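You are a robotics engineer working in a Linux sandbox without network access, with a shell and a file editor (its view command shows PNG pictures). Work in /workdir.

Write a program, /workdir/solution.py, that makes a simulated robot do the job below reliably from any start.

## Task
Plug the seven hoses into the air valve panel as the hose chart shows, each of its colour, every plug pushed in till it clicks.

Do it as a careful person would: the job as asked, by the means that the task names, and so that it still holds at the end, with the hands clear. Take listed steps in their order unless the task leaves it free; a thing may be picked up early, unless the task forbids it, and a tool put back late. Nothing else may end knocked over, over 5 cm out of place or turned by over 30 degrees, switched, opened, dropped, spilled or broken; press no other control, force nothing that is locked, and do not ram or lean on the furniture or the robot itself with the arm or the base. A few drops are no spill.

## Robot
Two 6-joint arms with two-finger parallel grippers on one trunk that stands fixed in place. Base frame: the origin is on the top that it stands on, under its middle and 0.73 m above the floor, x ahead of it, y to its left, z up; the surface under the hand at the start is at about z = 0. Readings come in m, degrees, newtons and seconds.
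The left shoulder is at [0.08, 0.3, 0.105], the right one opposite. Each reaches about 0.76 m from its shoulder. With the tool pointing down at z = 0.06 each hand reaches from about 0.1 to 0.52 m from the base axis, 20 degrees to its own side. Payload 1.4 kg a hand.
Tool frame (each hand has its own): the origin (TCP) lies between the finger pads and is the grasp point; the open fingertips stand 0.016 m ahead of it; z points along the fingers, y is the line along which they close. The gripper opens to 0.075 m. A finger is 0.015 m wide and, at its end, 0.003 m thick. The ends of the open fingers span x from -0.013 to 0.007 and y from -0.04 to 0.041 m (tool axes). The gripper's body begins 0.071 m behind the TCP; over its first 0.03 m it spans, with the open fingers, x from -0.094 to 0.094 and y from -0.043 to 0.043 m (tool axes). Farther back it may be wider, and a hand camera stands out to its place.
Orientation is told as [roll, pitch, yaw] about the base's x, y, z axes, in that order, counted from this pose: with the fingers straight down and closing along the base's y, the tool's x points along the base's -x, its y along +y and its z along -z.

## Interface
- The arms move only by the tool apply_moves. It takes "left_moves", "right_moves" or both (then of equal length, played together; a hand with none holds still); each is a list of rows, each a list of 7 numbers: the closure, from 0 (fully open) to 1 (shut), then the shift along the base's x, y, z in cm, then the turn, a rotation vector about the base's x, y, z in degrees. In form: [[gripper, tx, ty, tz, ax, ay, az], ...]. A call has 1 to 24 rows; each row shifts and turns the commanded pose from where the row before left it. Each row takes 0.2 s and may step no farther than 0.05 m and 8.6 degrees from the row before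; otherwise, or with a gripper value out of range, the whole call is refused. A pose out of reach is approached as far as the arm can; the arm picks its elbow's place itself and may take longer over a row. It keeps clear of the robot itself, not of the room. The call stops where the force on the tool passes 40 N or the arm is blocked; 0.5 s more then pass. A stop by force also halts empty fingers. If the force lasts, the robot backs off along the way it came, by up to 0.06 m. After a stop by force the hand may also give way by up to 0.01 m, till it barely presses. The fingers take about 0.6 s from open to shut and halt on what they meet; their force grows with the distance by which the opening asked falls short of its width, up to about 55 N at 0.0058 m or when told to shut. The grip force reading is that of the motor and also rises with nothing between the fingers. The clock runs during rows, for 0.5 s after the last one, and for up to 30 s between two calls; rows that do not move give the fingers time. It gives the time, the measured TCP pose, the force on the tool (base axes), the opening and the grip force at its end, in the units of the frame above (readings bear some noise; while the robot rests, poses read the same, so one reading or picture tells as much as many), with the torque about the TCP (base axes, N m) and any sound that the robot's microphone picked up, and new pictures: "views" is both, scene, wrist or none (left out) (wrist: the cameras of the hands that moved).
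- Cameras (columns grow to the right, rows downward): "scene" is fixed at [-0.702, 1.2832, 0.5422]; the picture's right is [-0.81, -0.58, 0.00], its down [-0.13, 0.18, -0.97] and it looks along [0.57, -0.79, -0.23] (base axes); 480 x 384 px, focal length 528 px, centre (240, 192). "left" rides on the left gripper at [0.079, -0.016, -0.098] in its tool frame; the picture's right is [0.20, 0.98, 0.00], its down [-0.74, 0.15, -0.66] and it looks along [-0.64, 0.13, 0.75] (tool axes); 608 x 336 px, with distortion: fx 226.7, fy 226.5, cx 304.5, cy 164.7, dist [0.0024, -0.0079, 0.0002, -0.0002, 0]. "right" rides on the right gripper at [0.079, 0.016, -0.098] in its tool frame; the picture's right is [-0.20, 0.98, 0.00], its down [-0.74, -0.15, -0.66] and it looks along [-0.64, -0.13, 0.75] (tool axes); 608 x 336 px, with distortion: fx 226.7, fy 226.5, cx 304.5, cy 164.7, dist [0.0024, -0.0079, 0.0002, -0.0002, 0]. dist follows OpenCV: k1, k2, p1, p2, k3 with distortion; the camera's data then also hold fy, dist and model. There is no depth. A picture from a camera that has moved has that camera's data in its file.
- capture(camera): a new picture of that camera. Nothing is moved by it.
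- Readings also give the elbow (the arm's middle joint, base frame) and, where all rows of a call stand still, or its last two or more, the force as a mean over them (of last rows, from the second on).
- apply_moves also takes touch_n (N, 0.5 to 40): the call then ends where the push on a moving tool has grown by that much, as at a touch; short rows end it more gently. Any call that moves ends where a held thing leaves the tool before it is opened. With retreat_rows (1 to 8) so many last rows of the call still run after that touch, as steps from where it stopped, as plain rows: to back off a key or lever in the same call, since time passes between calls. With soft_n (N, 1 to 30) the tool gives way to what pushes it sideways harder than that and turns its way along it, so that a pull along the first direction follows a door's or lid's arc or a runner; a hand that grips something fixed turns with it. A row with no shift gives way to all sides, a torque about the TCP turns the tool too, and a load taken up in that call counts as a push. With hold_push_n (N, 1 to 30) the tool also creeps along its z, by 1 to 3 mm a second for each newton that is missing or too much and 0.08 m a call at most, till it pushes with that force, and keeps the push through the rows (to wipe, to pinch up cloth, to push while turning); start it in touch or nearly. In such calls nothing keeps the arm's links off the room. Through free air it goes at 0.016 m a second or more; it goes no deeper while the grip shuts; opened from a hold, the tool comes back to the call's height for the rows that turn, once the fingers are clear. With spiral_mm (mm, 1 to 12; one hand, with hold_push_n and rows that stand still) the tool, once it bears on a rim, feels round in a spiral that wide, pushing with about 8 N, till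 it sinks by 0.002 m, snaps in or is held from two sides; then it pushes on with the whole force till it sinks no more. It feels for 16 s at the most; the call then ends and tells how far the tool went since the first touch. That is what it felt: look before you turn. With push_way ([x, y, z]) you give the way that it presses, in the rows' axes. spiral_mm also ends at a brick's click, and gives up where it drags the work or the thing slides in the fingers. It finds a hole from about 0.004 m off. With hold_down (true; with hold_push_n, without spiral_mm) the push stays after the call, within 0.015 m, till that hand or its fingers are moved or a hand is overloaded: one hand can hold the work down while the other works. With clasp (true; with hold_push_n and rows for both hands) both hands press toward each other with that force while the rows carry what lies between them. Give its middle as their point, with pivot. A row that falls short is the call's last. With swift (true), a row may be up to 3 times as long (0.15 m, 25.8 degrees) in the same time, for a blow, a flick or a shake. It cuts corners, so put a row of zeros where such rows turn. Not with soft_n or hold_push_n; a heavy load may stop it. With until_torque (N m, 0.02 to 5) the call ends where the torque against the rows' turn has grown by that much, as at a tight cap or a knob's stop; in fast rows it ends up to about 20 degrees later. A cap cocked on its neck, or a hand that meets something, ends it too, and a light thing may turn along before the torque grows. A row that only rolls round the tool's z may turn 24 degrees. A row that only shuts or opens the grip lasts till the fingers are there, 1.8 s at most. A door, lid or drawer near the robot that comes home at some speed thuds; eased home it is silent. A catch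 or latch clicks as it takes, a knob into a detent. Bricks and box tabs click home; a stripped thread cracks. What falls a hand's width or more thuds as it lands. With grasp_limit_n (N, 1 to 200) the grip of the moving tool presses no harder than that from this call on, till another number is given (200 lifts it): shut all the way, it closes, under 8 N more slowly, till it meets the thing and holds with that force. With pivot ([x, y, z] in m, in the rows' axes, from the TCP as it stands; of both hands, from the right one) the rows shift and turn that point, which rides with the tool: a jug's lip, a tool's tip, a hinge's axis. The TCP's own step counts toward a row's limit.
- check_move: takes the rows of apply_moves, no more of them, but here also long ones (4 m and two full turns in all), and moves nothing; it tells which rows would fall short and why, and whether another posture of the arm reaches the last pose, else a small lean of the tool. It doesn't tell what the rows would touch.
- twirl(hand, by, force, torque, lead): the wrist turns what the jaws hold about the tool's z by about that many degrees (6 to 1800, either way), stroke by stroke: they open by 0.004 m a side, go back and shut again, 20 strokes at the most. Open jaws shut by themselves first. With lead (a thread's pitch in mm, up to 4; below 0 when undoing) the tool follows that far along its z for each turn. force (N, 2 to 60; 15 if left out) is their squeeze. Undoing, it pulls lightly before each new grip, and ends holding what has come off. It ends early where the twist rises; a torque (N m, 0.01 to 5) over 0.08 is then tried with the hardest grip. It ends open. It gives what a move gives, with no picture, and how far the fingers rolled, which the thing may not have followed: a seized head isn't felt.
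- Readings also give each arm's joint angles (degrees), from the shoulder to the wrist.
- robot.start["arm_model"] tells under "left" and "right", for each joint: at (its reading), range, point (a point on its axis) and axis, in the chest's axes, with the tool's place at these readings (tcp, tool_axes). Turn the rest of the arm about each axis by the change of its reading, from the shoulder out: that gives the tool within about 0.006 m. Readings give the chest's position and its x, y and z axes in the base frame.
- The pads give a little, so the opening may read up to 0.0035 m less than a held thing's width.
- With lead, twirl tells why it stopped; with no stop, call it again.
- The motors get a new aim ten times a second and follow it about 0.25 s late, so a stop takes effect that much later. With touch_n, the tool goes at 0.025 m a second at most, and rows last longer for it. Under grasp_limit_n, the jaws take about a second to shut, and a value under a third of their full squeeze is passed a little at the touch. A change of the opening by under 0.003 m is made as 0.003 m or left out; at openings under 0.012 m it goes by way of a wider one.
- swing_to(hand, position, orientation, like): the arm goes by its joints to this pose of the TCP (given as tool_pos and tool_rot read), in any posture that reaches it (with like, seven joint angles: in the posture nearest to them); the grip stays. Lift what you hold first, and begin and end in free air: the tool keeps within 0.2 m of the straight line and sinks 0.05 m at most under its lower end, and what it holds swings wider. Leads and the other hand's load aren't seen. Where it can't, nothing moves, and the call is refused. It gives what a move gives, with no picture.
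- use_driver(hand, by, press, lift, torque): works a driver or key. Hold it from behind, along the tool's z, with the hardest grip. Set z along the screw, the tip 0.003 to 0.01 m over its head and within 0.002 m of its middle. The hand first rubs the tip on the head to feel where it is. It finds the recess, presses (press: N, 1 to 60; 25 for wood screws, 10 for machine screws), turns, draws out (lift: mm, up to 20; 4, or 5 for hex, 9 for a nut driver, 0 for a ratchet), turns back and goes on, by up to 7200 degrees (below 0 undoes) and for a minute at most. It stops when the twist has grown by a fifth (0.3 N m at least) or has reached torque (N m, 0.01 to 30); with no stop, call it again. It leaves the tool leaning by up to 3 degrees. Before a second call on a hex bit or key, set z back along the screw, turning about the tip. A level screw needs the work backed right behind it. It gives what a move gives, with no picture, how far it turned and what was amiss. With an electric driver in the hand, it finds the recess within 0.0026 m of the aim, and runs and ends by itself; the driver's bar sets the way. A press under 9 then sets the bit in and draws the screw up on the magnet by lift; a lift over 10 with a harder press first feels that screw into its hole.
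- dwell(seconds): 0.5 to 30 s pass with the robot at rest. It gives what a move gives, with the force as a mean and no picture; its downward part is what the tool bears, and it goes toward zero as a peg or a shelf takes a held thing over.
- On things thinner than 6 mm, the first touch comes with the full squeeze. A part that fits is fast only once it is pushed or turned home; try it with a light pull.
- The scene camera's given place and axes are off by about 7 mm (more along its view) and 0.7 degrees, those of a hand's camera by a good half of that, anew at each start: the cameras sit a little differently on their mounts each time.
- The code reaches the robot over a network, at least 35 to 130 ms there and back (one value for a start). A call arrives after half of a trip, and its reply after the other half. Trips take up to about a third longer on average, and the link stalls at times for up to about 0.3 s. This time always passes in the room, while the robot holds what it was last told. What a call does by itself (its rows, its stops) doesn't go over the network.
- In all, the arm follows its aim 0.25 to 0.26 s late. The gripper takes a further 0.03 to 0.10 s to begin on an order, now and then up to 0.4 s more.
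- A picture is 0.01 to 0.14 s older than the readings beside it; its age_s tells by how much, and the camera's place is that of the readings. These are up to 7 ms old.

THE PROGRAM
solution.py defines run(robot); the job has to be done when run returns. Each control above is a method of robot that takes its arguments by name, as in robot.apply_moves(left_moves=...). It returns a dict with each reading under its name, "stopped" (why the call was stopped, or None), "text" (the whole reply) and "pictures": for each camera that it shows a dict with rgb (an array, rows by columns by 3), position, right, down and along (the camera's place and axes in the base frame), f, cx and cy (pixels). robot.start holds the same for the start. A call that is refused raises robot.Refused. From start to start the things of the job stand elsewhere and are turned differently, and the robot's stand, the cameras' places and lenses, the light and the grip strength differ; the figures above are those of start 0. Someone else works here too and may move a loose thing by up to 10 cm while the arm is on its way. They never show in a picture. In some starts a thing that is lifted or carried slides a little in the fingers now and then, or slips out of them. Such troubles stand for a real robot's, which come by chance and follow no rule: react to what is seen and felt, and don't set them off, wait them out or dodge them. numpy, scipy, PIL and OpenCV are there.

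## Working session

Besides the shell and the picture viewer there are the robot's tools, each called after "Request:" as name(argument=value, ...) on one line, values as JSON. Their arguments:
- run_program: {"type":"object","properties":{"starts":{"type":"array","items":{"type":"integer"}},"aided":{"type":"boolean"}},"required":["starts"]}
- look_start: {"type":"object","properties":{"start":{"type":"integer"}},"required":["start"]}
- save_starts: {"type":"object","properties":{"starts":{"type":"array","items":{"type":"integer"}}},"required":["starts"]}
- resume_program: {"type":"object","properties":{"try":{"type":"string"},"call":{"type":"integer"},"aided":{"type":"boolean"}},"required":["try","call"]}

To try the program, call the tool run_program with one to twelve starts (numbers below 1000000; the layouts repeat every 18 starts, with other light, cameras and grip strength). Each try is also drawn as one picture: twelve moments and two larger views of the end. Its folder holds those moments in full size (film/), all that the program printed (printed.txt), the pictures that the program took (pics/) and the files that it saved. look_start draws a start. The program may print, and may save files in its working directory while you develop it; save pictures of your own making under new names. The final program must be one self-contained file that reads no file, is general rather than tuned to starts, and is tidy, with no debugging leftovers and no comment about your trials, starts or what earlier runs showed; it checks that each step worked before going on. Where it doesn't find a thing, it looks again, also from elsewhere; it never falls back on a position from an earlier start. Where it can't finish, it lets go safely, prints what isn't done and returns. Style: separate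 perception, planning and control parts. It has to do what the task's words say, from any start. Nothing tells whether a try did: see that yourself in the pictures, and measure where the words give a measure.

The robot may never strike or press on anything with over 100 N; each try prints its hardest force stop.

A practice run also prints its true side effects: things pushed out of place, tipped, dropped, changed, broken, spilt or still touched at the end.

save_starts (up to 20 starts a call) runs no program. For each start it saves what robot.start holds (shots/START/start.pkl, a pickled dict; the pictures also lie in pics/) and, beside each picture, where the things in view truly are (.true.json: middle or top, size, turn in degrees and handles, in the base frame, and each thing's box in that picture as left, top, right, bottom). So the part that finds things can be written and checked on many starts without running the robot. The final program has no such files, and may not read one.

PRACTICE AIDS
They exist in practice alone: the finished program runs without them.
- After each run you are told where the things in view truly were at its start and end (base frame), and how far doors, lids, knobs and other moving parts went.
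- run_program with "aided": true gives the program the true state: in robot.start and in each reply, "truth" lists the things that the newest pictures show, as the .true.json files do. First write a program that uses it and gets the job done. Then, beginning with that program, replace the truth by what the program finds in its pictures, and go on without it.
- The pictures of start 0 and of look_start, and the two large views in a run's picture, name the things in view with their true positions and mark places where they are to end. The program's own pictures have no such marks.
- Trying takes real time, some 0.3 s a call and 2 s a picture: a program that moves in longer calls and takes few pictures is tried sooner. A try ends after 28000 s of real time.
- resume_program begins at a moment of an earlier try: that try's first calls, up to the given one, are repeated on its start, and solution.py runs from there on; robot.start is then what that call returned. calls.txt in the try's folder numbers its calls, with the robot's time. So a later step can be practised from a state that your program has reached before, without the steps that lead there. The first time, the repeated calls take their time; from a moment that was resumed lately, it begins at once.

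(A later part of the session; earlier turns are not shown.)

```bash
cd /workdir; cat src/g_arm.py src/h_hand.py
```

```text
# ======================================================================================
# Control
# ======================================================================================

class Trouble(Exception):
    """A step has not worked out."""


class Stuck(Trouble):
    """Another try at the same step would fare no better."""


class NoWay(Trouble):
    """A move was not begun, as it is out of reach or not free."""


def read_pose(reply, side):
    R = Rotation.from_euler("xyz", reply[side + "_tool_rot"], degrees=True).as_matrix()
    return Pose(np.array(reply[side + "_tool_pos"]), R @ np.diag([-1.0, 1.0, -1.0]))


def line(start, end, step=0.03, angle=0.11):
    """Poses on the straight way to the end, without the start."""
    twist = start.twist_to(end)
    count = max(1, math.ceil(np.linalg.norm(twist[:3]) / step), math.ceil(np.linalg.norm(twist[3:]) / angle))
    return [start.moved(twist * k / count) for k in range(1, count + 1)]


class Arm:
    """Moves one tool to true poses; each joint is led by as much as its friction holds it back."""

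    FRICTION = np.array([0.39, 0.88, 0.92, 0.72, 0.53, 0.54])
    STIFFNESS = np.radians([80.0, 80.0, 80.0, 10.0, 10.0, 10.0])
    SHOULDER = np.eye(6)[1]

    def __init__(self, robot, side, calibration):
        self.robot, self.side, self.calibration = robot, side, calibration
        self.kinematics = calibration.kinematics[side]
        self.lead, self.load, self.closure = np.zeros(6), np.zeros(6), 0.0
        self.clicks = self.pops = 0
        self._read(robot.start)
        self.goal = self.q

    def _read(self, reply):
        self.reply = reply
        self.q = self.kinematics.inverse(read_pose(reply, self.side))
        self.width = reply[self.side + "_grip_width"]
        self.force = np.array(reply[self.side + "_contact_force"])
        self.clicks += "snap" in reply["text"] or "click" in reply["text"]
        self.pops += "pop" in reply["text"]
        self.calibration.arm_moved(self.side, self.q)

    @property
    def tool(self):
        return self.calibration.tool(self.side, self.q)

    def _rows(self, path, loads, eagerness):
        """Rows that lead the joints along a path, with the aim and the lead that they end on."""
        rows, lead, last = [], self.lead, self.goal
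        aim = self.kinematics.forward(last + lead + self.load)
        for q, load in zip(path, loads):
            lead = np.clip(lead + eagerness * (q - last), -self.FRICTION, self.FRICTION)
            last = q
            for pose in line(aim, self.kinematics.forward(q + lead + load), 0.048, 0.145):
                twist = aim.twist_to(pose)
                rows.append([self.closure, *(twist[:3] * 100), *np.degrees(twist[3:])])
                aim = pose
        return rows, lead

    def load_for(self, q, point, force):
        """How far the joints' aims must lie ahead for the tool to press with a force at a point."""
        _, at, axes = self.kinematics.chain(q)
        return np.cross(axes, point - at) @ force / self.STIFFNESS

    def send(self, rows, **options):
        moves = {self.side + "_moves": [[float(v) for v in row] for row in rows]}
        try:
            self._read(self.robot.apply_moves(**moves, **options))
        except self.robot.Refused as refusal:
            raise Trouble(f"a move was refused: {refusal}") from refusal
        return self.reply

    def still(self, count=1):
        return [[self.closure, 0, 0, 0, 0, 0, 0]] * count

    def follow(self, path, loads=None, rest=2, touching=False, eagerness=8, **options):
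        """Runs through joint readings; returns why it was stopped, or None.

        In free air it starts from where the arm is; in touch, from where it was last aimed.
        """
        if not touching:
            self.goal = self.q
        loads = [np.zeros(6)] * len(path) if loads is None else loads
        rows, self.lead = self._rows(path, loads, eagerness)
        rows += self.still(rest)
        self.goal, self.load = path[-1], loads[-1]
        for first in range(0, len(rows), 24):
            stopped = self.send(rows[first:first + 24], **options)["stopped"]
            if stopped:
                self.goal, self.load = self.q, np.zeros(6)
                if "now the measured one" in stopped:
                    self.lead = np.zeros(6)
                return stopped
        return None

    def arrives(self):
        """Whether the tool is near where it was last sent, if need be after a short wait."""
        for wait in (3, 0):
            twist = self.kinematics.forward(self.q).twist_to(self.kinematics.forward(self.goal))
            if np.linalg.norm(twist[:3]) < 0.025 and np.linalg.norm(twist[3:]) < 0.14:
                return True
            if wait:
                self.send(self.still(wait))
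        return False

    def dip_way(self, point):
        """How a point of the tool moves for each degree that the shoulder alone lowers it."""
        _, at, axes = self.kinematics.chain(self.q)
        return np.cross(axes[1], point - at[1]) * math.pi / 180

    def dip(self, point, depth, force, touching=False):
        """Lowers a point by the shoulder alone, with the other joints at ease, so that it keeps its way."""
        start = self.goal if touching else self.q
        step = self.SHOULDER * (depth / -self.dip_way(point)[2] + self.load_for(self.q, point, -force * UP))
        self.follow([start + step * share for share in (0.2, 0.5, 1)], [(self.SHOULDER - 1) * self.lead] * 3,
                    rest=1, touching=touching, eagerness=1e4)

    def rise(self, point, height):
        """Ends a dip and lifts the point by this much."""
        shoulder = self.q + height / self.dip_way(point)[2]
        self.follow([np.where(self.SHOULDER, shoulder, self.goal)], [self.load], rest=1, touching=True, eagerness=1e4)

    def nudge(self, point, twist):
        """Shifts and turns a point a little before a dip, with as few joints reversing as can be."""
        _, at, axes = self.kinematics.chain(self.q)
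        weights, way = np.diag([1, 1, 0.35, 0.02, 0.02, 0.005]), self.dip_way(point)
        weights[:2, 2] = -way[:2] / way[2]
        effect = math.pi / 180 * weights @ np.vstack([np.cross(axes, point - at).T, axes.T])
        doubt, options = (effect ** 2).sum(0), []
        for used in grid(*[(0, 1)] * 6):
            step = np.linalg.solve((effect * used).T @ (effect * used) + np.diag(0.06 * doubt),
                                   (effect * used).T @ weights @ twist)
            turning = np.abs(np.sign(step) - self.lead / self.FRICTION) * used
            options.append((((effect @ step - weights @ twist) ** 2).sum()
                            + doubt @ (0.06 * step ** 2 + 0.01 * turning ** 2 + 0.015 * used), step * used))
        step = min(options, key=lambda option: option[0])[1]
        self.follow([self.q + step], [-self.lead * (step == 0)], rest=1, eagerness=1e4)

    def grip(self, opening, force=200):
        self.closure = 1 - opening / FULL_OPENING
        self.send(self.still(), grasp_limit_n=force)

    def picture(self):
        """What the hand's camera shows past the gripper, posed in the tool frame."""
        view = View(self.robot.capture(camera=self.side)["pictures"][self.side]).at(self.calibration.mount(self.side))
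        return view.cut_off(gripper_horizon(view, self.side, self.width))


class Hand:
    """What one arm can do: travel, look, and take, stand up, insert and put back a plug."""

    LIGHT_GRIP = 5
    # Where the plug's tip is set down on a socket's collar, across and along the fingers.
    COLLAR_SPOTS = np.array([(5, 0), (-5, 0), (0, 5), (5, 0)]) * MM
    # Steps of a push: how far the plug's tip is aimed under the socket's mouth, the force, and a lean.
    PUSH = ([(0.005, 1, 0, 0)] * 2
            + [(0.007, 4, 0, 0), (0.009, 8, 0, 0), (0.011, 12, 0, 0), (0.012, 16, 0, 0), (0.014, 20, 0, 0)])
    FIRM_PUSH = [(0.015, 24, 0, 0), (0.015, 27, 0, 0)]
    WOBBLE = [(0.014, 24, 0.045 * math.cos(a), 0.045 * math.sin(a)) for a in np.arange(12) * math.pi / 5] + FIRM_PUSH
    PULLS = ((4, 8, 12, 15), (18, 21), (24, 27))

    def __init__(self, arm, world):
        self.arm, self.world, self.side, self.calibration = arm, world, arm.side, world.calibration
        self.held = self.grasp = self.leash = self.viewpoints = None
        self.last_angle = math.inf

    def joints(self, tool):
        q = self.calibration.joints(self.side, tool)
        if q is None or self.arm.kinematics.margin(q) < -1:
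            raise NoWay("a pose is out of reach")
        return q

    def run(self, path, loads=None):
        if self.arm.follow(path, loads) or not self.arm.arrives():
            raise Trouble(f"the {self.side} arm was held up")

    def straight_to(self, tool, step):
        return [self.joints(pose) for pose in line(self.arm.tool, tool, step)]

    def glide(self, tool, step=0.015):
        self.run(self.straight_to(tool, step))

    def settle(self, tool, tolerance):
        for _ in range(4):
            if np.linalg.norm((self.arm.tool.p - tool.p) * (1, 1, 0.4)) > tolerance:
                self.glide(tool)

    def feel_down(self, tool):
        """Goes towards a pose until something is touched; returns whether it was."""
        return bool(self.arm.follow(self.straight_to(tool, 0.004), rest=0, touch_n=3))

    def back_off(self, shift):
        """Eases any push, then moves by as much of the shift as is in reach."""
        tool = self.arm.tool
        poses = itertools.takewhile(lambda pose: self.calibration.margin(self.side, pose) > 0,
                                    line(tool, tool.shifted(shift), 0.012))
        self.arm.follow([self.arm.q] + [self.joints(pose) for pose in poses], touching=True)

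    def travel(self, tool, things, opening=None, lift=0.0):
        """Goes to a pose through free air, keeping off these soft things as far as can be."""
        if opening is not None:
            self.arm.closure = 1 - opening / FULL_OPENING
        width = 0.013 if self.held is not None else round(FULL_OPENING * (1 - self.arm.closure), 3)
        path = plan_route(self.world, SoftThings(things), self.side, self.arm.q, self.joints(tool), width,
                          self.held, self.leash, lift)
        if path is None:
            raise NoWay(f"no free way for the {self.side} hand")
        self.run(path)

    def look(self):
        """A view from this hand, after the panel in it has been used to tell where the hand is."""
        view = self.arm.picture()
        self.calibration.see_panel(self.side, self.arm.q, view, tuple(self.world.seated))
        return view.at(self.calibration.camera(self.side, self.arm.q))

    def find_again(self, grasp, drop=0.0):
        """Updates the grasp from a new view; drop is how much higher the hand was reckoned than it is."""
        view = self.look()
        plug = refind_plug(view.at(view.pose.shifted(-drop * UP)), grasp.plug)
        if plug is not None:
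            grasp.plug.pose = plug.pose
        return plug is not None

    def take(self, grasp, things):
        """Takes a loose plug and lifts it."""
        way, planned = approach_way(grasp.plug, grasp.tool), grasp.plug.pose
        self.travel(grasp.tool.shifted(0.045 * way), things, grasp.opening)
        if not self.find_again(grasp):
            raise Trouble(f"the {grasp.plug.colour} plug is no longer where it was")
        play = grasp.opening / 2 - BODY_FLAT - 0.002
        for correction in range(4):
            if self.calibration.margin(self.side, grasp.tool) < 0 or grasp.plug.axis @ planned.R[:, 2] < 0.7:
                raise Trouble(f"the {grasp.plug.colour} plug has moved")
            drop = self.reach_for(grasp, way)
            if not self.find_again(grasp, drop):
                break
            error = grasp.tool.p - self.arm.tool.p
            miss = np.linalg.norm((error - grasp.closing * (1 - 0.0025 / play) * (error @ grasp.closing))[:2])
            if miss < 0.0025 + 0.001 * correction:
                break
        else:
            raise Trouble(f"the {grasp.plug.colour} plug keeps moving away")
        squeeze = -self.world.headroom(self.side, grasp.tool, grasp.opening)
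        if self.arm.tool.p[2] - drop > grasp.tool.p[2] + max(0.006, squeeze + 0.002):
            raise Trouble("the fingers did not get down to the plug")
        self.close_on(grasp, drop)
        self.back_off(0.04 * UP)

    def close_on(self, grasp, drop=0.0):
        self.arm.grip(0.0)
        if not 0.0105 < self.arm.width < 0.0155:
            raise Trouble("the fingers did not close on the plug's body")
        seen = self.arm.tool.shifted(-drop * UP).inverse() @ grasp.plug.pose
        self.held = Pose(seen.p * (1, 0, 1), spin_frame(seen.R[:, 2] * (1, 0, 1), np.array([0.0, 1.0, 0.0])))
        self.grasp, self.last_angle = grasp, math.inf

    def unplug(self, grasp, socket, things):
        """Takes the plug that sits in a socket and draws it out."""
        self.travel(grasp.tool.shifted(0.04 * approach_way(grasp.plug, grasp.tool)), things, grasp.opening)
        for tolerance in (0.004, 0.0015):
            self.look()
            grasp.plug.pose = self.world.seat(socket)
            self.glide(grasp.tool, 0.008)
            self.settle(grasp.tool, tolerance)
        self.close_on(grasp)
        if not self.draw_out():
            raise Trouble(f"the plug did not come out of socket {socket}")
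        self.lift_tip(0.03)

    def draw_out(self):
        """Pulls the held plug straight up with growing force; returns whether it came out of its socket."""
        pops, q = self.arm.pops, self.joints(self.arm.tool.shifted(0.003 * UP))
        for forces in self.PULLS:
            self.arm.follow([q] * len(forces), [self.arm.load_for(q, self.tip, UP * force) for force in forces],
                            touching=True)
            if self.tip[2] > COLLAR_TOP:
                self.arm.pops = pops
                return True
        self.arm.follow([q], touching=True)
        return False

    def lift_tip(self, height):
        self.back_off(max(0.003, COLLAR_TOP + height - self.tip[2]) * UP)

    def reach_for(self, grasp, way):
        """Brings the open fingers round the plug; returns the hand's error in height, if it touched."""
        room = self.world.headroom(self.side, grasp.tool, grasp.opening)
        if room > 0.002:
            self.glide(grasp.tool, 0.008)
            self.settle(grasp.tool, 0.002)
            return 0.0
        above = grasp.tool.shifted(-room * UP + 0.008 * way)
        if np.linalg.norm(self.arm.tool.p - above.p) < 0.02:
            self.back_off(0.006 * UP)
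        self.glide(above, 0.008)
        if not self.feel_down(grasp.tool.shifted(-(room + 0.012) * UP)):
            return 0.0
        return self.world.headroom(self.side, self.arm.tool, grasp.opening)

    @property
    def tip(self):
        return (self.arm.tool @ self.held).apply(UP * STEM_END)

    def measure_held(self, view, miss):
        """Measures how the plug lies between the fingers; keeps what was known where it is hidden."""
        if self.arm.width < 0.0095:
            raise Trouble("the plug has slipped out")
        view = view.at(self.calibration.mount(self.side))
        held, clear = fit_held_plug(view, self.grasp.plug.colour, self.held, miss)
        if held is None or (clear and not -0.0155 < hold_place(held) < 0.003):
            raise Trouble("the plug does not sit well in the fingers")
        confirmed, self.last_angle = abs(hold_angle(held) - self.last_angle) < 0.06, hold_angle(held)
        self.held = held if clear or confirmed or not is_upright(held) else slid_to(view, self.held, miss)

    def see_held(self, view):
        self.measure_held(view, off_pads)

    def see_held_again(self, view):
        """The same for a plug whose distance from the camera is already known."""
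        eye, before = self.calibration.mount(self.side).p, self.held

        def distance(held):
            return np.linalg.norm(held.apply(UP * BODY_HALF) - eye)

        self.measure_held(view, lambda held: distance(held) - distance(before))

    def see_pressed(self):
        """A view, and the tool's pose by that view, while a push bends the arm."""
        view, calibration = self.arm.picture(), self.calibration.strained(self.side)
        calibration.see_panel(self.side, self.arm.q, view, tuple(self.world.seated))
        return view, calibration.tool(self.side, self.arm.q)

    def stand_up(self, swivel, things):
        """Turns the plug between the pads against a wall until it points straight down."""
        self.travel(swivel.pose(self.world, self.held, 0.0, 0.008)[0].shifted(0.025 * UP), things)
        before = hold_angle(self.held)
        self.see_held(self.look())
        if abs(hold_angle(self.held) - before) > 0.3:
            return
        self.arm.grip(0.0, self.LIGHT_GRIP)
        self.glide(swivel.pose(self.world, self.held, 0.0, 0.006)[0], 0.008)
        inward, path, loads = self.calibration.panel.R @ swivel.inward, [], []
        for share, gap, force in ([(0, 0.003, 0), (0, 0, 1.5), (0, 0, 2.5), (0, 0, 2.5)]
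                                  + [(share, 0, 2.5) for share in np.linspace(0, 1, 17)[1:]] + [(1, 0, 3.5)]):
            tool, held, tip = swivel.pose(self.world, self.held, share, gap)
            path.append(self.joints(tool))
            loads.append(self.arm.load_for(path[-1], tip, inward * force))
        self.run(path, loads)
        self.held = held
        self.arm.grip(0.0)
        self.back_off(0.035 * UP - 0.008 * inward)
        view = self.look()
        if points_back(view.at(self.calibration.mount(self.side)), self.grasp.plug.colour, held):
            raise Trouble("the plug did not turn between the fingers")
        self.see_held(view)

    def hover(self, target, height, tolerance):
        """Brings the plug's tip to a height from which a dip sets it on a point."""
        for count in range(5):
            way, lean = self.arm.dip_way(self.tip), np.cross(UP, (self.arm.tool @ self.held).R[:, 2])
            error = target + way / way[2] * height - self.tip
            aside = np.linalg.norm(error - way / way[2] * error[2])
            if aside < tolerance * (1 + 0.2 * count) and -0.005 < error[2] < 0.7 * height:
                return
            self.arm.nudge(self.tip, np.r_[error, unit(lean) * max(0.0, np.linalg.norm(lean) - 0.035)])

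    def dip(self, depth, force, touching=False):
        """Sets the plug's tip down; returns how far it then seems to be under the socket's mouth."""
        self.arm.dip(self.tip, depth + (0 if touching else self.tip[2] - COLLAR_TOP), force, touching)
        return COLLAR_TOP - self.tip[2]

    def rise(self, height):
        self.arm.rise(self.tip, COLLAR_TOP + height - self.tip[2])

    def gauge(self, spot):
        """Rests the plug's tip on a collar, which tells how far it is from the camera; False if that is in doubt."""
        self.hover(spot, 0.006, 0.001)
        before, depth, tip = 0.0, self.dip(0.005, 3), self.held.apply(UP * STEM_END)
        while max(0.003, before + 0.002) < depth < 0.012:
            before, depth = depth, self.dip(0.004, 0, True)
        if depth < -0.009:
            return False
        view, tool = self.see_pressed()
        self.measure_held(view, lambda held: (tool @ held).apply(UP * STEM_END)[2] - COLLAR_TOP)
        return np.linalg.norm(self.held.apply(UP * STEM_END) - tip) < 0.006

    def brush(self, mouth, way):
        """Sets the tip on the collar beside a hose that lies there, and sweeps that off in this direction."""
        self.gauge(mouth - 0.0035 * way + 0.0055 * np.cross(UP, way))
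        self.arm.follow(self.straight_to(self.arm.tool.shifted(0.021 * way - 0.002 * UP), 0.005), touching=True)
        self.lift_tip(0.01)

    def peck(self, socket):
        """Sets the tip down where the mouth most likely is, again and again; returns whether the stem sank in."""
        self.rise(0.004)
        self.hover(self.world.mouth(socket), 0.003, 0.0015)
        self.look()
        search = MouthSearch(self.world.mouth(socket))
        for _ in range(7):
            self.hover(search.best(), 0.003, 0.0005)
            depth, landed = self.dip(0.003, 2.5), self.tip
            if not -0.0005 < depth < 0.0008 and (depth > 0.0033 or self.dip(0.001, 6, True) > 0.003):
                return True
            search.missed(landed)
            self.rise(0.0035)
        return False

    def find_mouth(self, socket, spot, view):
        """Feels for the socket, from a spot on its collar, and returns whether the stem has sunk in."""
        mouth = self.world.mouth(socket)
        way = hose_on_collar(view, mouth, self.arm.tool @ self.held)
        if way is not None:
            self.brush(mouth, way)
        return self.gauge(mouth + (spot if way is None else -0.005 * way)) and self.peck(socket)

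    def press(self, entry, steps, touching=True):
        """Holds the plug upright about its tip, which has entered at this place, and pushes it down."""
        path, loads = [], []
        for depth, force, *lean in steps:
            axis = unit(np.r_[lean, -1])
            path.append(self.joints(tool_for(entry.p - depth * UP - STEM_END * axis, axis, entry.R[:, 0], self.held)))
            loads.append(self.arm.load_for(path[-1], entry.p, -UP * force))
        self.arm.follow(path, loads, rest=1, touching=touching)

    def push_home(self):
        """Pushes a plug whose stem has entered till it clicks, then eases off; returns whether it is home.

        One that clicks late and stands too high has a hose under it, and is drawn out again.
        """
        entry, clicks = Pose(np.r_[self.tip[:2], COLLAR_TOP], (self.arm.tool @ self.held).R), self.arm.clicks
        self.press(entry, self.PUSH, False)
        at_once = self.arm.clicks > clicks
        if not at_once and self.tip[2] < COLLAR_TOP - 0.0125:
            self.press(entry, self.FIRM_PUSH)
            if self.arm.clicks == clicks:
                self.press(entry, [(0.008, 3, 0, 0)])
                self.see_held_again(self.look())
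                self.press(entry, self.PUSH[3:] + self.WOBBLE)
        self.press(entry, [(0.013, 0, 0, 0)])
        return self.arm.clicks > clicks and (at_once or self.tip[2] < COLLAR_TOP - 0.0117 or not self.draw_out())

    def insert(self, insertion, things):
        """Pushes the plug into the socket till it clicks; returns False if it has to be planned anew."""
        if insertion.outset is not None:
            with contextlib.suppress(NoWay):
                self.travel(insertion.outset, things, lift=HANGING_HEIGHT)
        self.travel(insertion.lookout(self.world, self.held), things)
        planned, view = hold_angle(self.held), self.look()
        self.see_held(view)
        for spot in self.COLLAR_SPOTS @ [insertion.closing, np.cross(insertion.closing, UP)]:
            margin = min(self.calibration.margin(self.side, insertion.tool(self.world, self.held, height))
                         for height in (0.006, -0.014))
            if abs(hold_angle(self.held) - planned) > 0.2 or margin < 1:
                return False
            if self.find_mouth(insertion.socket, spot, view) and self.push_home():
                self.release()
                return True
            self.lift_tip(0.016)
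            self.glide(insertion.lookout(self.world, self.held))
            view = self.look()
            self.see_held_again(view)
        raise Trouble(f"the plug did not go into socket {insertion.socket}")

    def release(self):
        self.arm.grip(0.025)
        self.held = self.grasp = self.leash = None
        self.back_off(0.045 * unit(UP - self.arm.tool.R[:, 2]))

    def put_down(self, tool, things):
        """Sets a plug that is still held down from this pose, or else from where the hand is, and lets go."""
        if self.arm.width > 0.003:
            with contextlib.suppress(Trouble):
                if self.world.gaps(self.tip[None])[0] < 0.003:
                    self.lift_tip(0.02)
                if tool is not None:
                    self.travel(tool, things)
            with contextlib.suppress(Trouble):
                room = self.world.headroom(self.side, self.arm.tool, PICK_OPENING)
                self.feel_down(self.arm.tool.shifted(-min(room - 0.004, self.tip[2]) * UP))
        self.release()
```

```bash
cd /workdir; cat src/d_plug.py
```

```text
# ======================================================================================
# Perception: plugs and hoses
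# ======================================================================================

def plug_pose(centre, axis):
    """A plug's frame: z from the hose towards the stem, x as far up as it can be."""
    z = unit(np.asarray(axis, float))
    y = unit(np.cross(z, UP if abs(z[2]) < 0.95 else [1.0, 0.0, 0.0]))
    return Pose(np.asarray(centre, float), np.column_stack([np.cross(y, z), y, z]))


def plug_outline(view, pose):
    """Points (in the plug's frame) on the outline of its coloured part, with tangents and normals."""
    corners = np.vstack([OCTAGON * radius + UP * z for radius, z in BODY_RINGS])
    pixels = view.project(pose.apply(corners))
    hull = cv2.convexHull(pixels.astype(np.float32), returnPoints=False)[:, 0]
    points, tangents = [], []
    for a, b in zip(hull, np.roll(hull, -1)):
        count = int(np.linalg.norm(corners[b] - corners[a]) / 0.0018 + 0.5)
        points += [corners[a] + (corners[b] - corners[a]) * (k + 0.5) / count for k in range(count)]
        tangents += [unit(corners[b] - corners[a])] * count
    points, tangents = np.reshape(points, (-1, 3)), np.reshape(tangents, (-1, 3))
    eye = pose.local(view.pose.p)
    aside = unit(np.cross(UP, eye))
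    front = points[:, 2] > 0
    clear = np.abs(points @ aside) > np.where(front, (STEM_RADIUS + 0.0006) * (eye[2] > -0.2 * np.linalg.norm(eye)),
                                              CONE_RADII[0] + 0.0006)
    points, tangents = points[clear], tangents[clear]
    outward = points.copy()
    if abs(unit(eye)[2]) < 0.6:
        for sign in (-1, 1):
            root, end = sign * aside * CONE_RADII[0] - UP * BODY_HALF, sign * aside * CONE_RADII[1] + UP * CONE_END
            cone = root + np.outer((0.5, 0.65, 0.8), end - root)
            points, tangents = np.vstack([points, cone]), np.vstack([tangents, [unit(end - root)] * 3])
            outward = np.vstack([outward, [sign * aside] * 3])
    return points, tangents, outward


def colour_midpoints(view, pixels, normals):
    """How far along each normal the colour is half way between those on both sides of an edge."""
    steps = np.arange(-2, 2.01, 0.5)
    line = (pixels[:, None] + steps[:, None] * normals[:, None]).astype(np.float32)
    profile = cv2.remap(view.rgb, line[..., 0], line[..., 1], cv2.INTER_LINEAR,
                        borderMode=cv2.BORDER_REPLICATE).astype(float)
    across = profile[:, -1] - profile[:, 0]
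    share = ((profile - profile[:, :1]) * across[:, None]).sum(2) / ((across ** 2).sum(1)[:, None] + 1)
    return np.clip(2.25 - 0.5 * np.clip(share, 0, 1).sum(1), -1, 1)


def body_marks(view, colour, pose):
    """The outline of the coloured part, its inward directions, and the image that rises that way."""
    points, tangents, outward = plug_outline(view, pose)
    return points, tangents, -outward, view.colours[COLOURS.index(colour)], 0.1


def rim_marks(view, colour, pose):
    """The same for the rim where the light face towards the camera meets the shaded rear."""
    near = math.copysign(RIM_RADIUS, pose.local(view.pose.p)[1])
    points = grid(np.linspace(-0.0016, 0.0016, 5), [near], [-BODY_HALF])
    return points, np.tile([1.0, 0.0, 0.0], (5, 1)), np.tile(UP, (5, 1)), np.log(view.grey + 5), 0.05


def stem_marks(view, colour, pose):
    """The same for the end of the bare stem, against whatever lies behind it."""
    near = math.copysign(1.0, pose.local(view.pose.p)[1])
    outward = np.array([heading(near * a) for a in np.radians((0, 20, 45, 70, 90, 110, 135, 160, 180))])
    points = STEM_RADIUS * outward + UP * (STEM_END - STEM_BEVEL)
    x, y = np.clip(np.rint(view.project(pose.apply(points[4] * (0, 0.5, 1)))), 0, view.size - 1).astype(int)
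    unlike = np.linalg.norm(view.rgb.astype(np.float32) - view.rgb[y, x], axis=2) / (view.grey[y, x] + 40)
    return points, np.cross(UP, outward), outward, cv2.GaussianBlur(unlike, (0, 0), 0.5), 0.15


def fit_plug(views, colour, guess, spread, reaches=(4, 3, 2, 2), kinds=(body_marks,)):
    """Fits the plug's edges to one or more views.

    spread is the guess's standard error in the plug's own frame: a shift, then a turn. A seventh
    unknown lets the outline swell, as it does in a blurred picture. Returns the pose and the share
    of its edges that were met.
    """
    prior, x = np.diag(1 / np.r_[spread, 0.3] ** 2), np.zeros(7)
    for reach in reaches:
        pose, marks, count = guess @ Pose(x[:3], turn(x[3:6])), [], 0
        for view, kind in itertools.product(views, kinds):
            points, tangents, rising, image, least = kind(view, colour, pose)
            keep = view.shows(pose.apply(points))
            if keep.any():
                pixels, normals = edge_normals(view, pose.apply(points[keep]), tangents[keep] @ pose.R.T,
                                               rising[keep] @ pose.R.T)
                offsets, rise = find_edges(image, pixels, normals, reach)
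                if kind is not rim_marks:
                    offsets += colour_midpoints(view, pixels + offsets[:, None] * normals, normals)
                found = rise > least
                marks.append((view, points[keep][found], (pixels + offsets[:, None] * normals)[found], normals[found],
                              kind is body_marks))
                count += keep.sum()
        if sum(len(mark[1]) for mark in marks) < 8:
            return guess, 0.0

        def residual(t):
            moved = guess @ Pose(t[:3], turn(t[3:6]))
            return np.concatenate([((view.project(moved.apply(points)) - targets) * normals).sum(1) + swells * t[6]
                                   for view, points, targets, normals, swells in marks])

        x, _, errors = robust_step(residual, x, prior, 0.5 * reach + 0.2, 0.5)
    return guess @ Pose(x[:3], turn(x[3:6])), float((np.abs(errors) < 0.7).sum() / max(count, 20))


@dataclass(eq=False)
class Plug:
    colour: str
    pose: Pose
    score: float = 1.0

    @property
    def axis(self):
        return self.pose.R[:, 2]

    @property
    def rear(self):
        return self.pose.apply(UP * CONE_END)

    @property
    def lies_flat(self):
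        return self.pose.p[2] < 0.011 and abs(self.axis[2]) < 0.25


def fullness(view, colour, points, radius):
    """The mean colour in a square of this half-size around each point."""
    table = cv2.integral(view.colours[COLOURS.index(colour)])
    pixels, half = view.project(points) + 0.5, radius * view.focal[0] / np.maximum(view.depth(points), 0.02)
    return sum(sx * sy * map_coordinates(table, [pixels[:, 1] + sy * half, pixels[:, 0] + sx * half],
                                         order=1, mode="nearest")
               for sx in (-1, 1) for sy in (-1, 1)) / (2 * half) ** 2


# Places along and beside a plug's axis, with the weight of the colour there.
PLUG_PATTERN = np.array([(z, s, 1.0) for z in (-10, -5, 0, 5, 10) for s in (-4.5, 0, 4.5)]
                        + [(z, 0, 1.5) for z in (-15, -19, -23, -27)]
                        + [(z, s, -1.0) for z in (-10, -5, 0, 5, 10) for s in (-9.5, 9.5)]
                        + [(z, s, -1.0) for z in (-20, -25) for s in (-7.5, 7.5)]
                        + [(z, s, -1.2) for z in (15.5, 19) for s in (-4, 0, 4)]) * [MM, MM, 1]


def plug_scores(views, colour, centres, axes):
    """How well a plug at each centre (rows) and along each axis (columns) suits the views; at most 1."""
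    along, beside, weight = PLUG_PATTERN.T
    signed = np.array([np.maximum(weight, 0), np.maximum(-weight, 0)]).T
    coloured, seen = 0.0, 0.0
    for view in views:
        ray = unit(centres - view.pose.p)[:, None]
        aside = np.cross(axes, ray)
        slant = np.abs((axes * ray).sum(2)) / np.maximum(np.linalg.norm(aside, axis=2), 0.3)
        reach = along + (along > BODY_HALF) * BODY_FLAT * slant[..., None]
        points = (centres[:, None, None] + reach[..., None] * axes[:, None]
                  + beside[:, None] * unit(aside)[:, :, None])
        shown = view.shows(points)
        coloured = coloured + (view.sample(view.colours[COLOURS.index(colour)], points) * shown) @ signed
        seen = seen + shown @ signed
    share = coloured / np.maximum(seen, 0.75 * min(len(views), 2) * signed.sum(0))
    return share[..., 0] - coloured[..., 1] / np.maximum(seen[..., 1], 1)


def pick_plugs(views, colour, centres, axes, spread):
    """The plugs among these centres and axes, best first."""
    if not len(centres):
        return []
    plugs = []
    scores = np.vstack([plug_scores(views, colour, centres[k:k + 200], axes) for k in range(0, len(centres), 200)])
    while scores.max() > 0.6:
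        row, column = np.unravel_index(scores.argmax(), scores.shape)
        pose, share = fit_plug(views, colour, plug_pose(centres[row], axes[column]), spread)
        if share > 0.45:
            plugs.append(Plug(colour, pose, (share + scores.max()) / 2))
        gap = centres - centres[row]
        gap -= np.clip(gap @ axes[column], -0.015, 0.015)[:, None] * axes[column]
        scores[np.linalg.norm(gap, axis=1) < (0.009 if share > 0.45 else 0.004)] = 0
    return plugs


def shows_well(view, points):
    """Which points the view shows near and steeply enough to find a plug there."""
    rays = points - view.pose.p
    return view.shows(points) & (np.linalg.norm(rays, axis=-1) < np.minimum(0.42, -2.4 * rays[..., 2]))


def plug_coloured(view, colour, points):
    """Which points lie, in this view, on something of this colour that is as thick as a plug."""
    thick = view.sample(view.colours[COLOURS.index(colour)], points) > 0.5
    thick[thick] = fullness(view, colour, points[thick], 0.004) > 0.75
    return thick


def find_lying_plugs(view, colour, allowed):
    """Plugs that lie on the table, from one view; allowed(points) tells where they can be."""
    view, offsets = view.of(colour), np.arange(-0.38, 0.38, 0.002)
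    centres = grid(view.pose.p[0] + offsets, view.pose.p[1] + offsets, [BODY_FLAT])
    centres = centres[shows_well(view, centres)]
    centres = centres[plug_coloured(view, colour, centres)]
    axes = np.array([heading(a) for a in np.radians(np.arange(0, 360, 12))])
    return pick_plugs([view], colour, centres[allowed(centres)], axes, (0.0005, 0.003, 0.003, 0.15, 0.02, 0.4))


def find_plugs(views, colour, allowed, middle, radius):
    """Plugs in any posture around a point, from several views."""
    views, offsets = [view.of(colour) for view in views], np.arange(-radius, radius, 0.003)
    centres = grid(middle[0] + offsets, middle[1] + offsets, np.arange(0.006, 0.1, 0.003))
    for_it, against = np.zeros((2, len(centres)), int)
    for view in views:
        shown, thick = view.shows(centres), plug_coloured(view, colour, centres)
        for_it, against = for_it + (shown & thick), against + (shown & ~thick)
        keep = against <= len(views) // 4
        centres, for_it, against = centres[keep], for_it[keep], against[keep]
    centres = centres[for_it >= 2 + against]
    centres = centres[allowed(centres)]
    count = np.arange(130) + 0.5
    rise, around = 1.6 * count / len(count) - 1, 2.39996 * count
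    axes = np.c_[np.sqrt(1 - rise ** 2) * np.cos(around), np.sqrt(1 - rise ** 2) * np.sin(around), rise]
    return pick_plugs(views, colour, centres[::len(centres) // 1200 + 1], axes, (0.003,) * 3 + (0.25, 0.25, 0.4))


def plug_hints(views, colour, allowed, middle, radius):
    """Places on the table that have the colour and thickness of a plug in at least half of the views of them."""
    offsets = np.arange(-radius, radius, 0.004)
    places = grid(middle[0] + offsets, middle[1] + offsets, [0.01])
    shown = np.array([view.of(colour).shows(places) for view in views])
    thick = (shown & [plug_coloured(view, colour, places) for view in views]).sum(0)
    places = places[(thick > 0) & (2 * thick >= shown.sum(0))]
    return places[allowed(places)]


def refind_plug(view, plug):
    """The plug near where it was and at the same height, from one view; or None."""
    view, offsets = view.of(plug.colour), np.arange(-0.026, 0.027, 0.002)
    centres = plug.pose.p + grid(offsets, offsets, [0.0])
    centres = centres[view.shows(centres)]
    tips = grid(*[(-0.25, 0.0, 0.25)] * 2, [0.0]) * (not plug.lies_flat)
    axes = np.unique(unit(np.vstack([tips + turn(UP * yaw) @ plug.axis for yaw in (-0.4, -0.2, 0.0, 0.2, 0.4)])), axis=0)
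    level = np.sqrt(1 - (UP @ plug_pose(plug.pose.p, plug.axis).R) ** 2 + 1e-9)
    spread = np.r_[0.0005 + 0.003 * level, 0.15, 0.02 if plug.lies_flat else 0.1, 0.4]
    found = pick_plugs([view], plug.colour, centres[plug_coloured(view, plug.colour, centres)], axes, spread)
    return min(found, key=lambda other: np.linalg.norm(other.pose.p - plug.pose.p), default=None)


def joined(view, colour, a, b):
    """Whether one unbroken patch of this colour reaches from one point to the other."""
    ends = np.array([a, b])
    mask = cv2.dilate((view.colours[COLOURS.index(colour)] > 0.3).astype(np.uint8), np.ones((3, 3), np.uint8))
    pixels = np.rint(view.project(ends)).astype(int)
    if (pixels < 0).any() or (pixels >= view.size).any():
        return False
    first, second = cv2.connectedComponents(mask)[1][pixels[:, 1], pixels[:, 0]]
    return bool(first == second > 0)


def spin_frame(axis, closing):
    """A plug's axes with z along its axis and x as near to the fingers' closing line as can be."""
    z = unit(axis)
    x = unit(closing - z * (closing @ z))
    return np.column_stack([x, skew(z) @ x, z])


def holding(angle, along):
    """A plug in the tool frame, held at a place on its axis and turned from the tool's x towards its z."""
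    axis = np.array([math.cos(angle), 0.0, math.sin(angle)])
    return Pose(PAD - along * axis, spin_frame(axis, np.array([0.0, 1.0, 0.0])))


def hold_angle(held):
    return (math.atan2(held.R[2, 2], held.R[0, 2]) + math.pi / 2) % (2 * math.pi) - math.pi / 2


def hold_place(held):
    return held.local(PAD)[2]


def swivelled(held, angle):
    """The held plug after it has turned between the pads to this angle."""
    pivot, R = held.apply(UP * hold_place(held)), turn([0, hold_angle(held) - angle, 0])
    return Pose(pivot + R @ (held.p - pivot), R @ held.R)


def tool_for(centre, axis, closing, held):
    return Pose(centre, spin_frame(axis, closing)) @ held.inverse()


def covered(view, pose, *parts):
    """The rows and columns of the pixels that these parts of a plug cover, as far as they are not hidden."""
    mask = np.zeros(view.grey.shape, np.uint8)
    for rings in parts:
        pixels = view.project(pose.apply(np.vstack([OCTAGON * radius + UP * z for radius, z in rings])))
        cv2.fillConvexPoly(mask, cv2.convexHull(np.rint(16 * pixels).astype(np.int32)), 1, shift=4)
    x, y, width, height = cv2.boundingRect(mask)
    rows, columns = np.nonzero(mask[y:y + height, x:x + width] & (view.horizon[y:y + height, x:x + width] > 0))
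    return rows + y, columns + x


def coverage(view, colour, pose):
    """How many pixels within the outline of the plug's body have its colour, and how many have not."""
    coloured = view.colours[COLOURS.index(colour)][covered(view, pose, BODY_RINGS)]
    return coloured.sum(), (1 - coloured).sum()


def plug_share(view, colour, pose):
    """The share of a plug's outline at this pose that has its colour, or None if the view cannot tell."""
    view = view.of(colour)
    if not view.shows(pose.apply(np.outer((-0.008, 0.0, 0.008), UP))).all():
        return None
    hits, misses = coverage(view, colour, pose)
    return float(hits / (hits + misses)) if hits + misses > 80 else None


def hose_on_collar(view, mouth, plug):
    """The level direction in which to push a hose off this socket's collar, or None if there is none on it.

    plug is the pose of the plug that is held over the socket. A hose that looks too wide is higher up.
    """
    offsets = grid(*[np.arange(-12, 13) * MM] * 2, [0.0])
    places, tint = mouth + offsets + UP * HOSE_RADIUS, view.colours.max(0)
    tint[covered(view, plug, [(BODY_FLAT + 0.002, z) for z in (BODY_HALF + 0.001, CONE_END)])] = 0
    offsets = offsets[view.shows(places) & (view.sample(tint, places) > 0.6)]
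    if (np.linalg.norm(offsets, axis=1) < 0.0065).sum() < 5:
        return None
    spreads, axes = np.linalg.eigh(np.cov(offsets[:, :2].T))
    across = np.r_[axes[:, 0], 0.0]
    return across * math.copysign(1.0, across @ offsets.mean(0)) if spreads[0] < HOSE_RADIUS ** 2 else None


def slid_to(view, held, miss):
    """The held plug, moved along the camera's line of sight until miss(plug) is zero."""
    step = MM * unit(held.apply(UP * BODY_HALF) - view.pose.p)
    return held.shifted(step * miss(held) / (miss(held) - miss(held.shifted(step))))


def off_pads(held):
    """How far the plug's axis passes from the middle of the pads."""
    return held.local(PAD)[1]


def tilt_evidence(view, colour, held):
    """How well the rear rim, the cone's end and the stem's tip are seen where this pose puts them."""
    near = math.copysign(1.0, held.local(view.pose.p)[1])

    def rises(radius, places):
        points = held.apply(grid((-0.0013, 0.0, 0.0013), [near * radius], places))
        light = [np.log(view.sample(view.grey, points + way * 0.0008 * held.R[:, 2]) + 5) for way in (-1, 1)]
        return np.tanh((light[1] - light[0]).reshape(3, -1).mean(0) / 0.2)

    face = np.abs(rises(BODY_FLAT, np.arange(-0.009, 0.004, 0.001))).max()
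    return (rises(RIM_RADIUS, [-BODY_HALF])[0] - 0.8 * face + 0.3 * abs(rises(CONE_RADII[1], [CONE_END])[0])
            + 0.4 * abs(rises(STEM_RADIUS, [STEM_END - STEM_BEVEL])[0]))


def best_hold(view, colour, expected, angles):
    """The hold at one of these angles whose outline suits the view best: its score, itself and its coloured share.

    Dark pixels, as in the shade of the fingers, count little against it.
    """
    tint, best = np.minimum(1, view.colours[COLOURS.index(colour)] / 0.6), (-np.inf, None, 0.0)
    unlike = (1 - tint) * (0.25 + 0.75 * np.clip((view.grey - 40) / 60, 0.25, 1))
    for angle, aside, along in grid(angles, (-3, 0, 3), np.arange(-8, 9, 2)):
        guess = swivelled(expected, angle) @ Pose(np.array([0.0, aside, along]) * MM, np.eye(3))
        body = covered(view, guess, BODY_RINGS, CONE_RINGS)
        hits, misses = tint[body].sum(), unlike[body].sum()
        stem = tint[covered(view, guess, BODY_RINGS, CONE_RINGS, STEM_RINGS)].sum() - hits
        score = hits - 2 * misses - 1.5 * stem - 8 * (along / 3) ** 2 - 50 * (aside / 3) ** 2
        best = max(best, (score, guess, hits / (hits + misses + 20)), key=lambda option: option[0])
    return best


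def points_back(view, colour, expected):
    """Whether the held plug's stem points away from the camera's side of the hand instead of along the fingers."""
    back, ahead = (best_hold(view.of(colour), colour, expected, np.radians(np.arange(*span, 7)))[0]
                   for span in ((150, 200), (46, 112)))
    return back > ahead + 45


def is_upright(held, leeway=0.0):
    return UPRIGHT[0] - leeway < hold_angle(held) < UPRIGHT[1] + leeway


def fit_held_plug(view, colour, expected, miss):
    """The plug between the fingers, from a view posed in the tool frame, and whether it was seen clearly.

    One view does not tell how far away the plug is; miss(plug) is zero where that is right. The angle
    can only be measured on a plug that is near upright. Returns None for the plug if it is not there.
    """
    view, best = view.of(colour), (-np.inf, None, 0.0)
    if not is_upright(expected, 0.15):
        _, held, share = best_hold(view, colour, expected, [hold_angle(expected)])
        return held if share > 0.6 else None, False
    for angle, along in grid(np.arange(-0.6, 0.61, 0.1), np.arange(-8, 9) * MM):
        guess = swivelled(expected, hold_angle(expected) + angle) @ Pose(UP * along, np.eye(3))
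        hits, misses = coverage(view, colour, guess)
        score = hits - 1.5 * misses - 25 * (abs(angle) > 0.05) - 100 * abs(angle) - 8 * (along / 0.003) ** 2
        if score > best[0]:
            best = (score, guess, hits / (hits + misses + 20))
    _, held, share = best
    if share < 0.6:
        return None, False
    if not is_upright(held):
        return held, False
    held, _ = fit_plug([view], colour, held, (0.0005, 0.002, 0.002, 0.01, 0.01, 0.03), (4, 3, 2))
    edge = held.apply([0.0, math.copysign(BODY_FLAT, held.local(view.pose.p)[1]), BODY_RINGS[1][1]])
    tilts = [Pose(edge + R @ (held.p - edge), R @ held.R) for R in map(turn, grid([0], np.arange(-0.5, 0.5, 0.015), [0]))]
    tilts = [slid_to(view, tilt, miss) for tilt in tilts]
    scores = [tilt_evidence(view, colour, tilt) - ((hold_angle(tilt) - hold_angle(expected)) / 0.6) ** 2
              for tilt in tilts]
    held = tilts[np.argmax(scores)]
    for _ in range(2):
        held, share = fit_plug([view], colour, held, (0.0006, 0.0005, 0.001, 0.03, 0.015, 0.1), (2,),
                               (body_marks, rim_marks, stem_marks))
        held = slid_to(view, held, miss)
    return held, bool(max(scores) > 0.5 and share > 0.62)
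```

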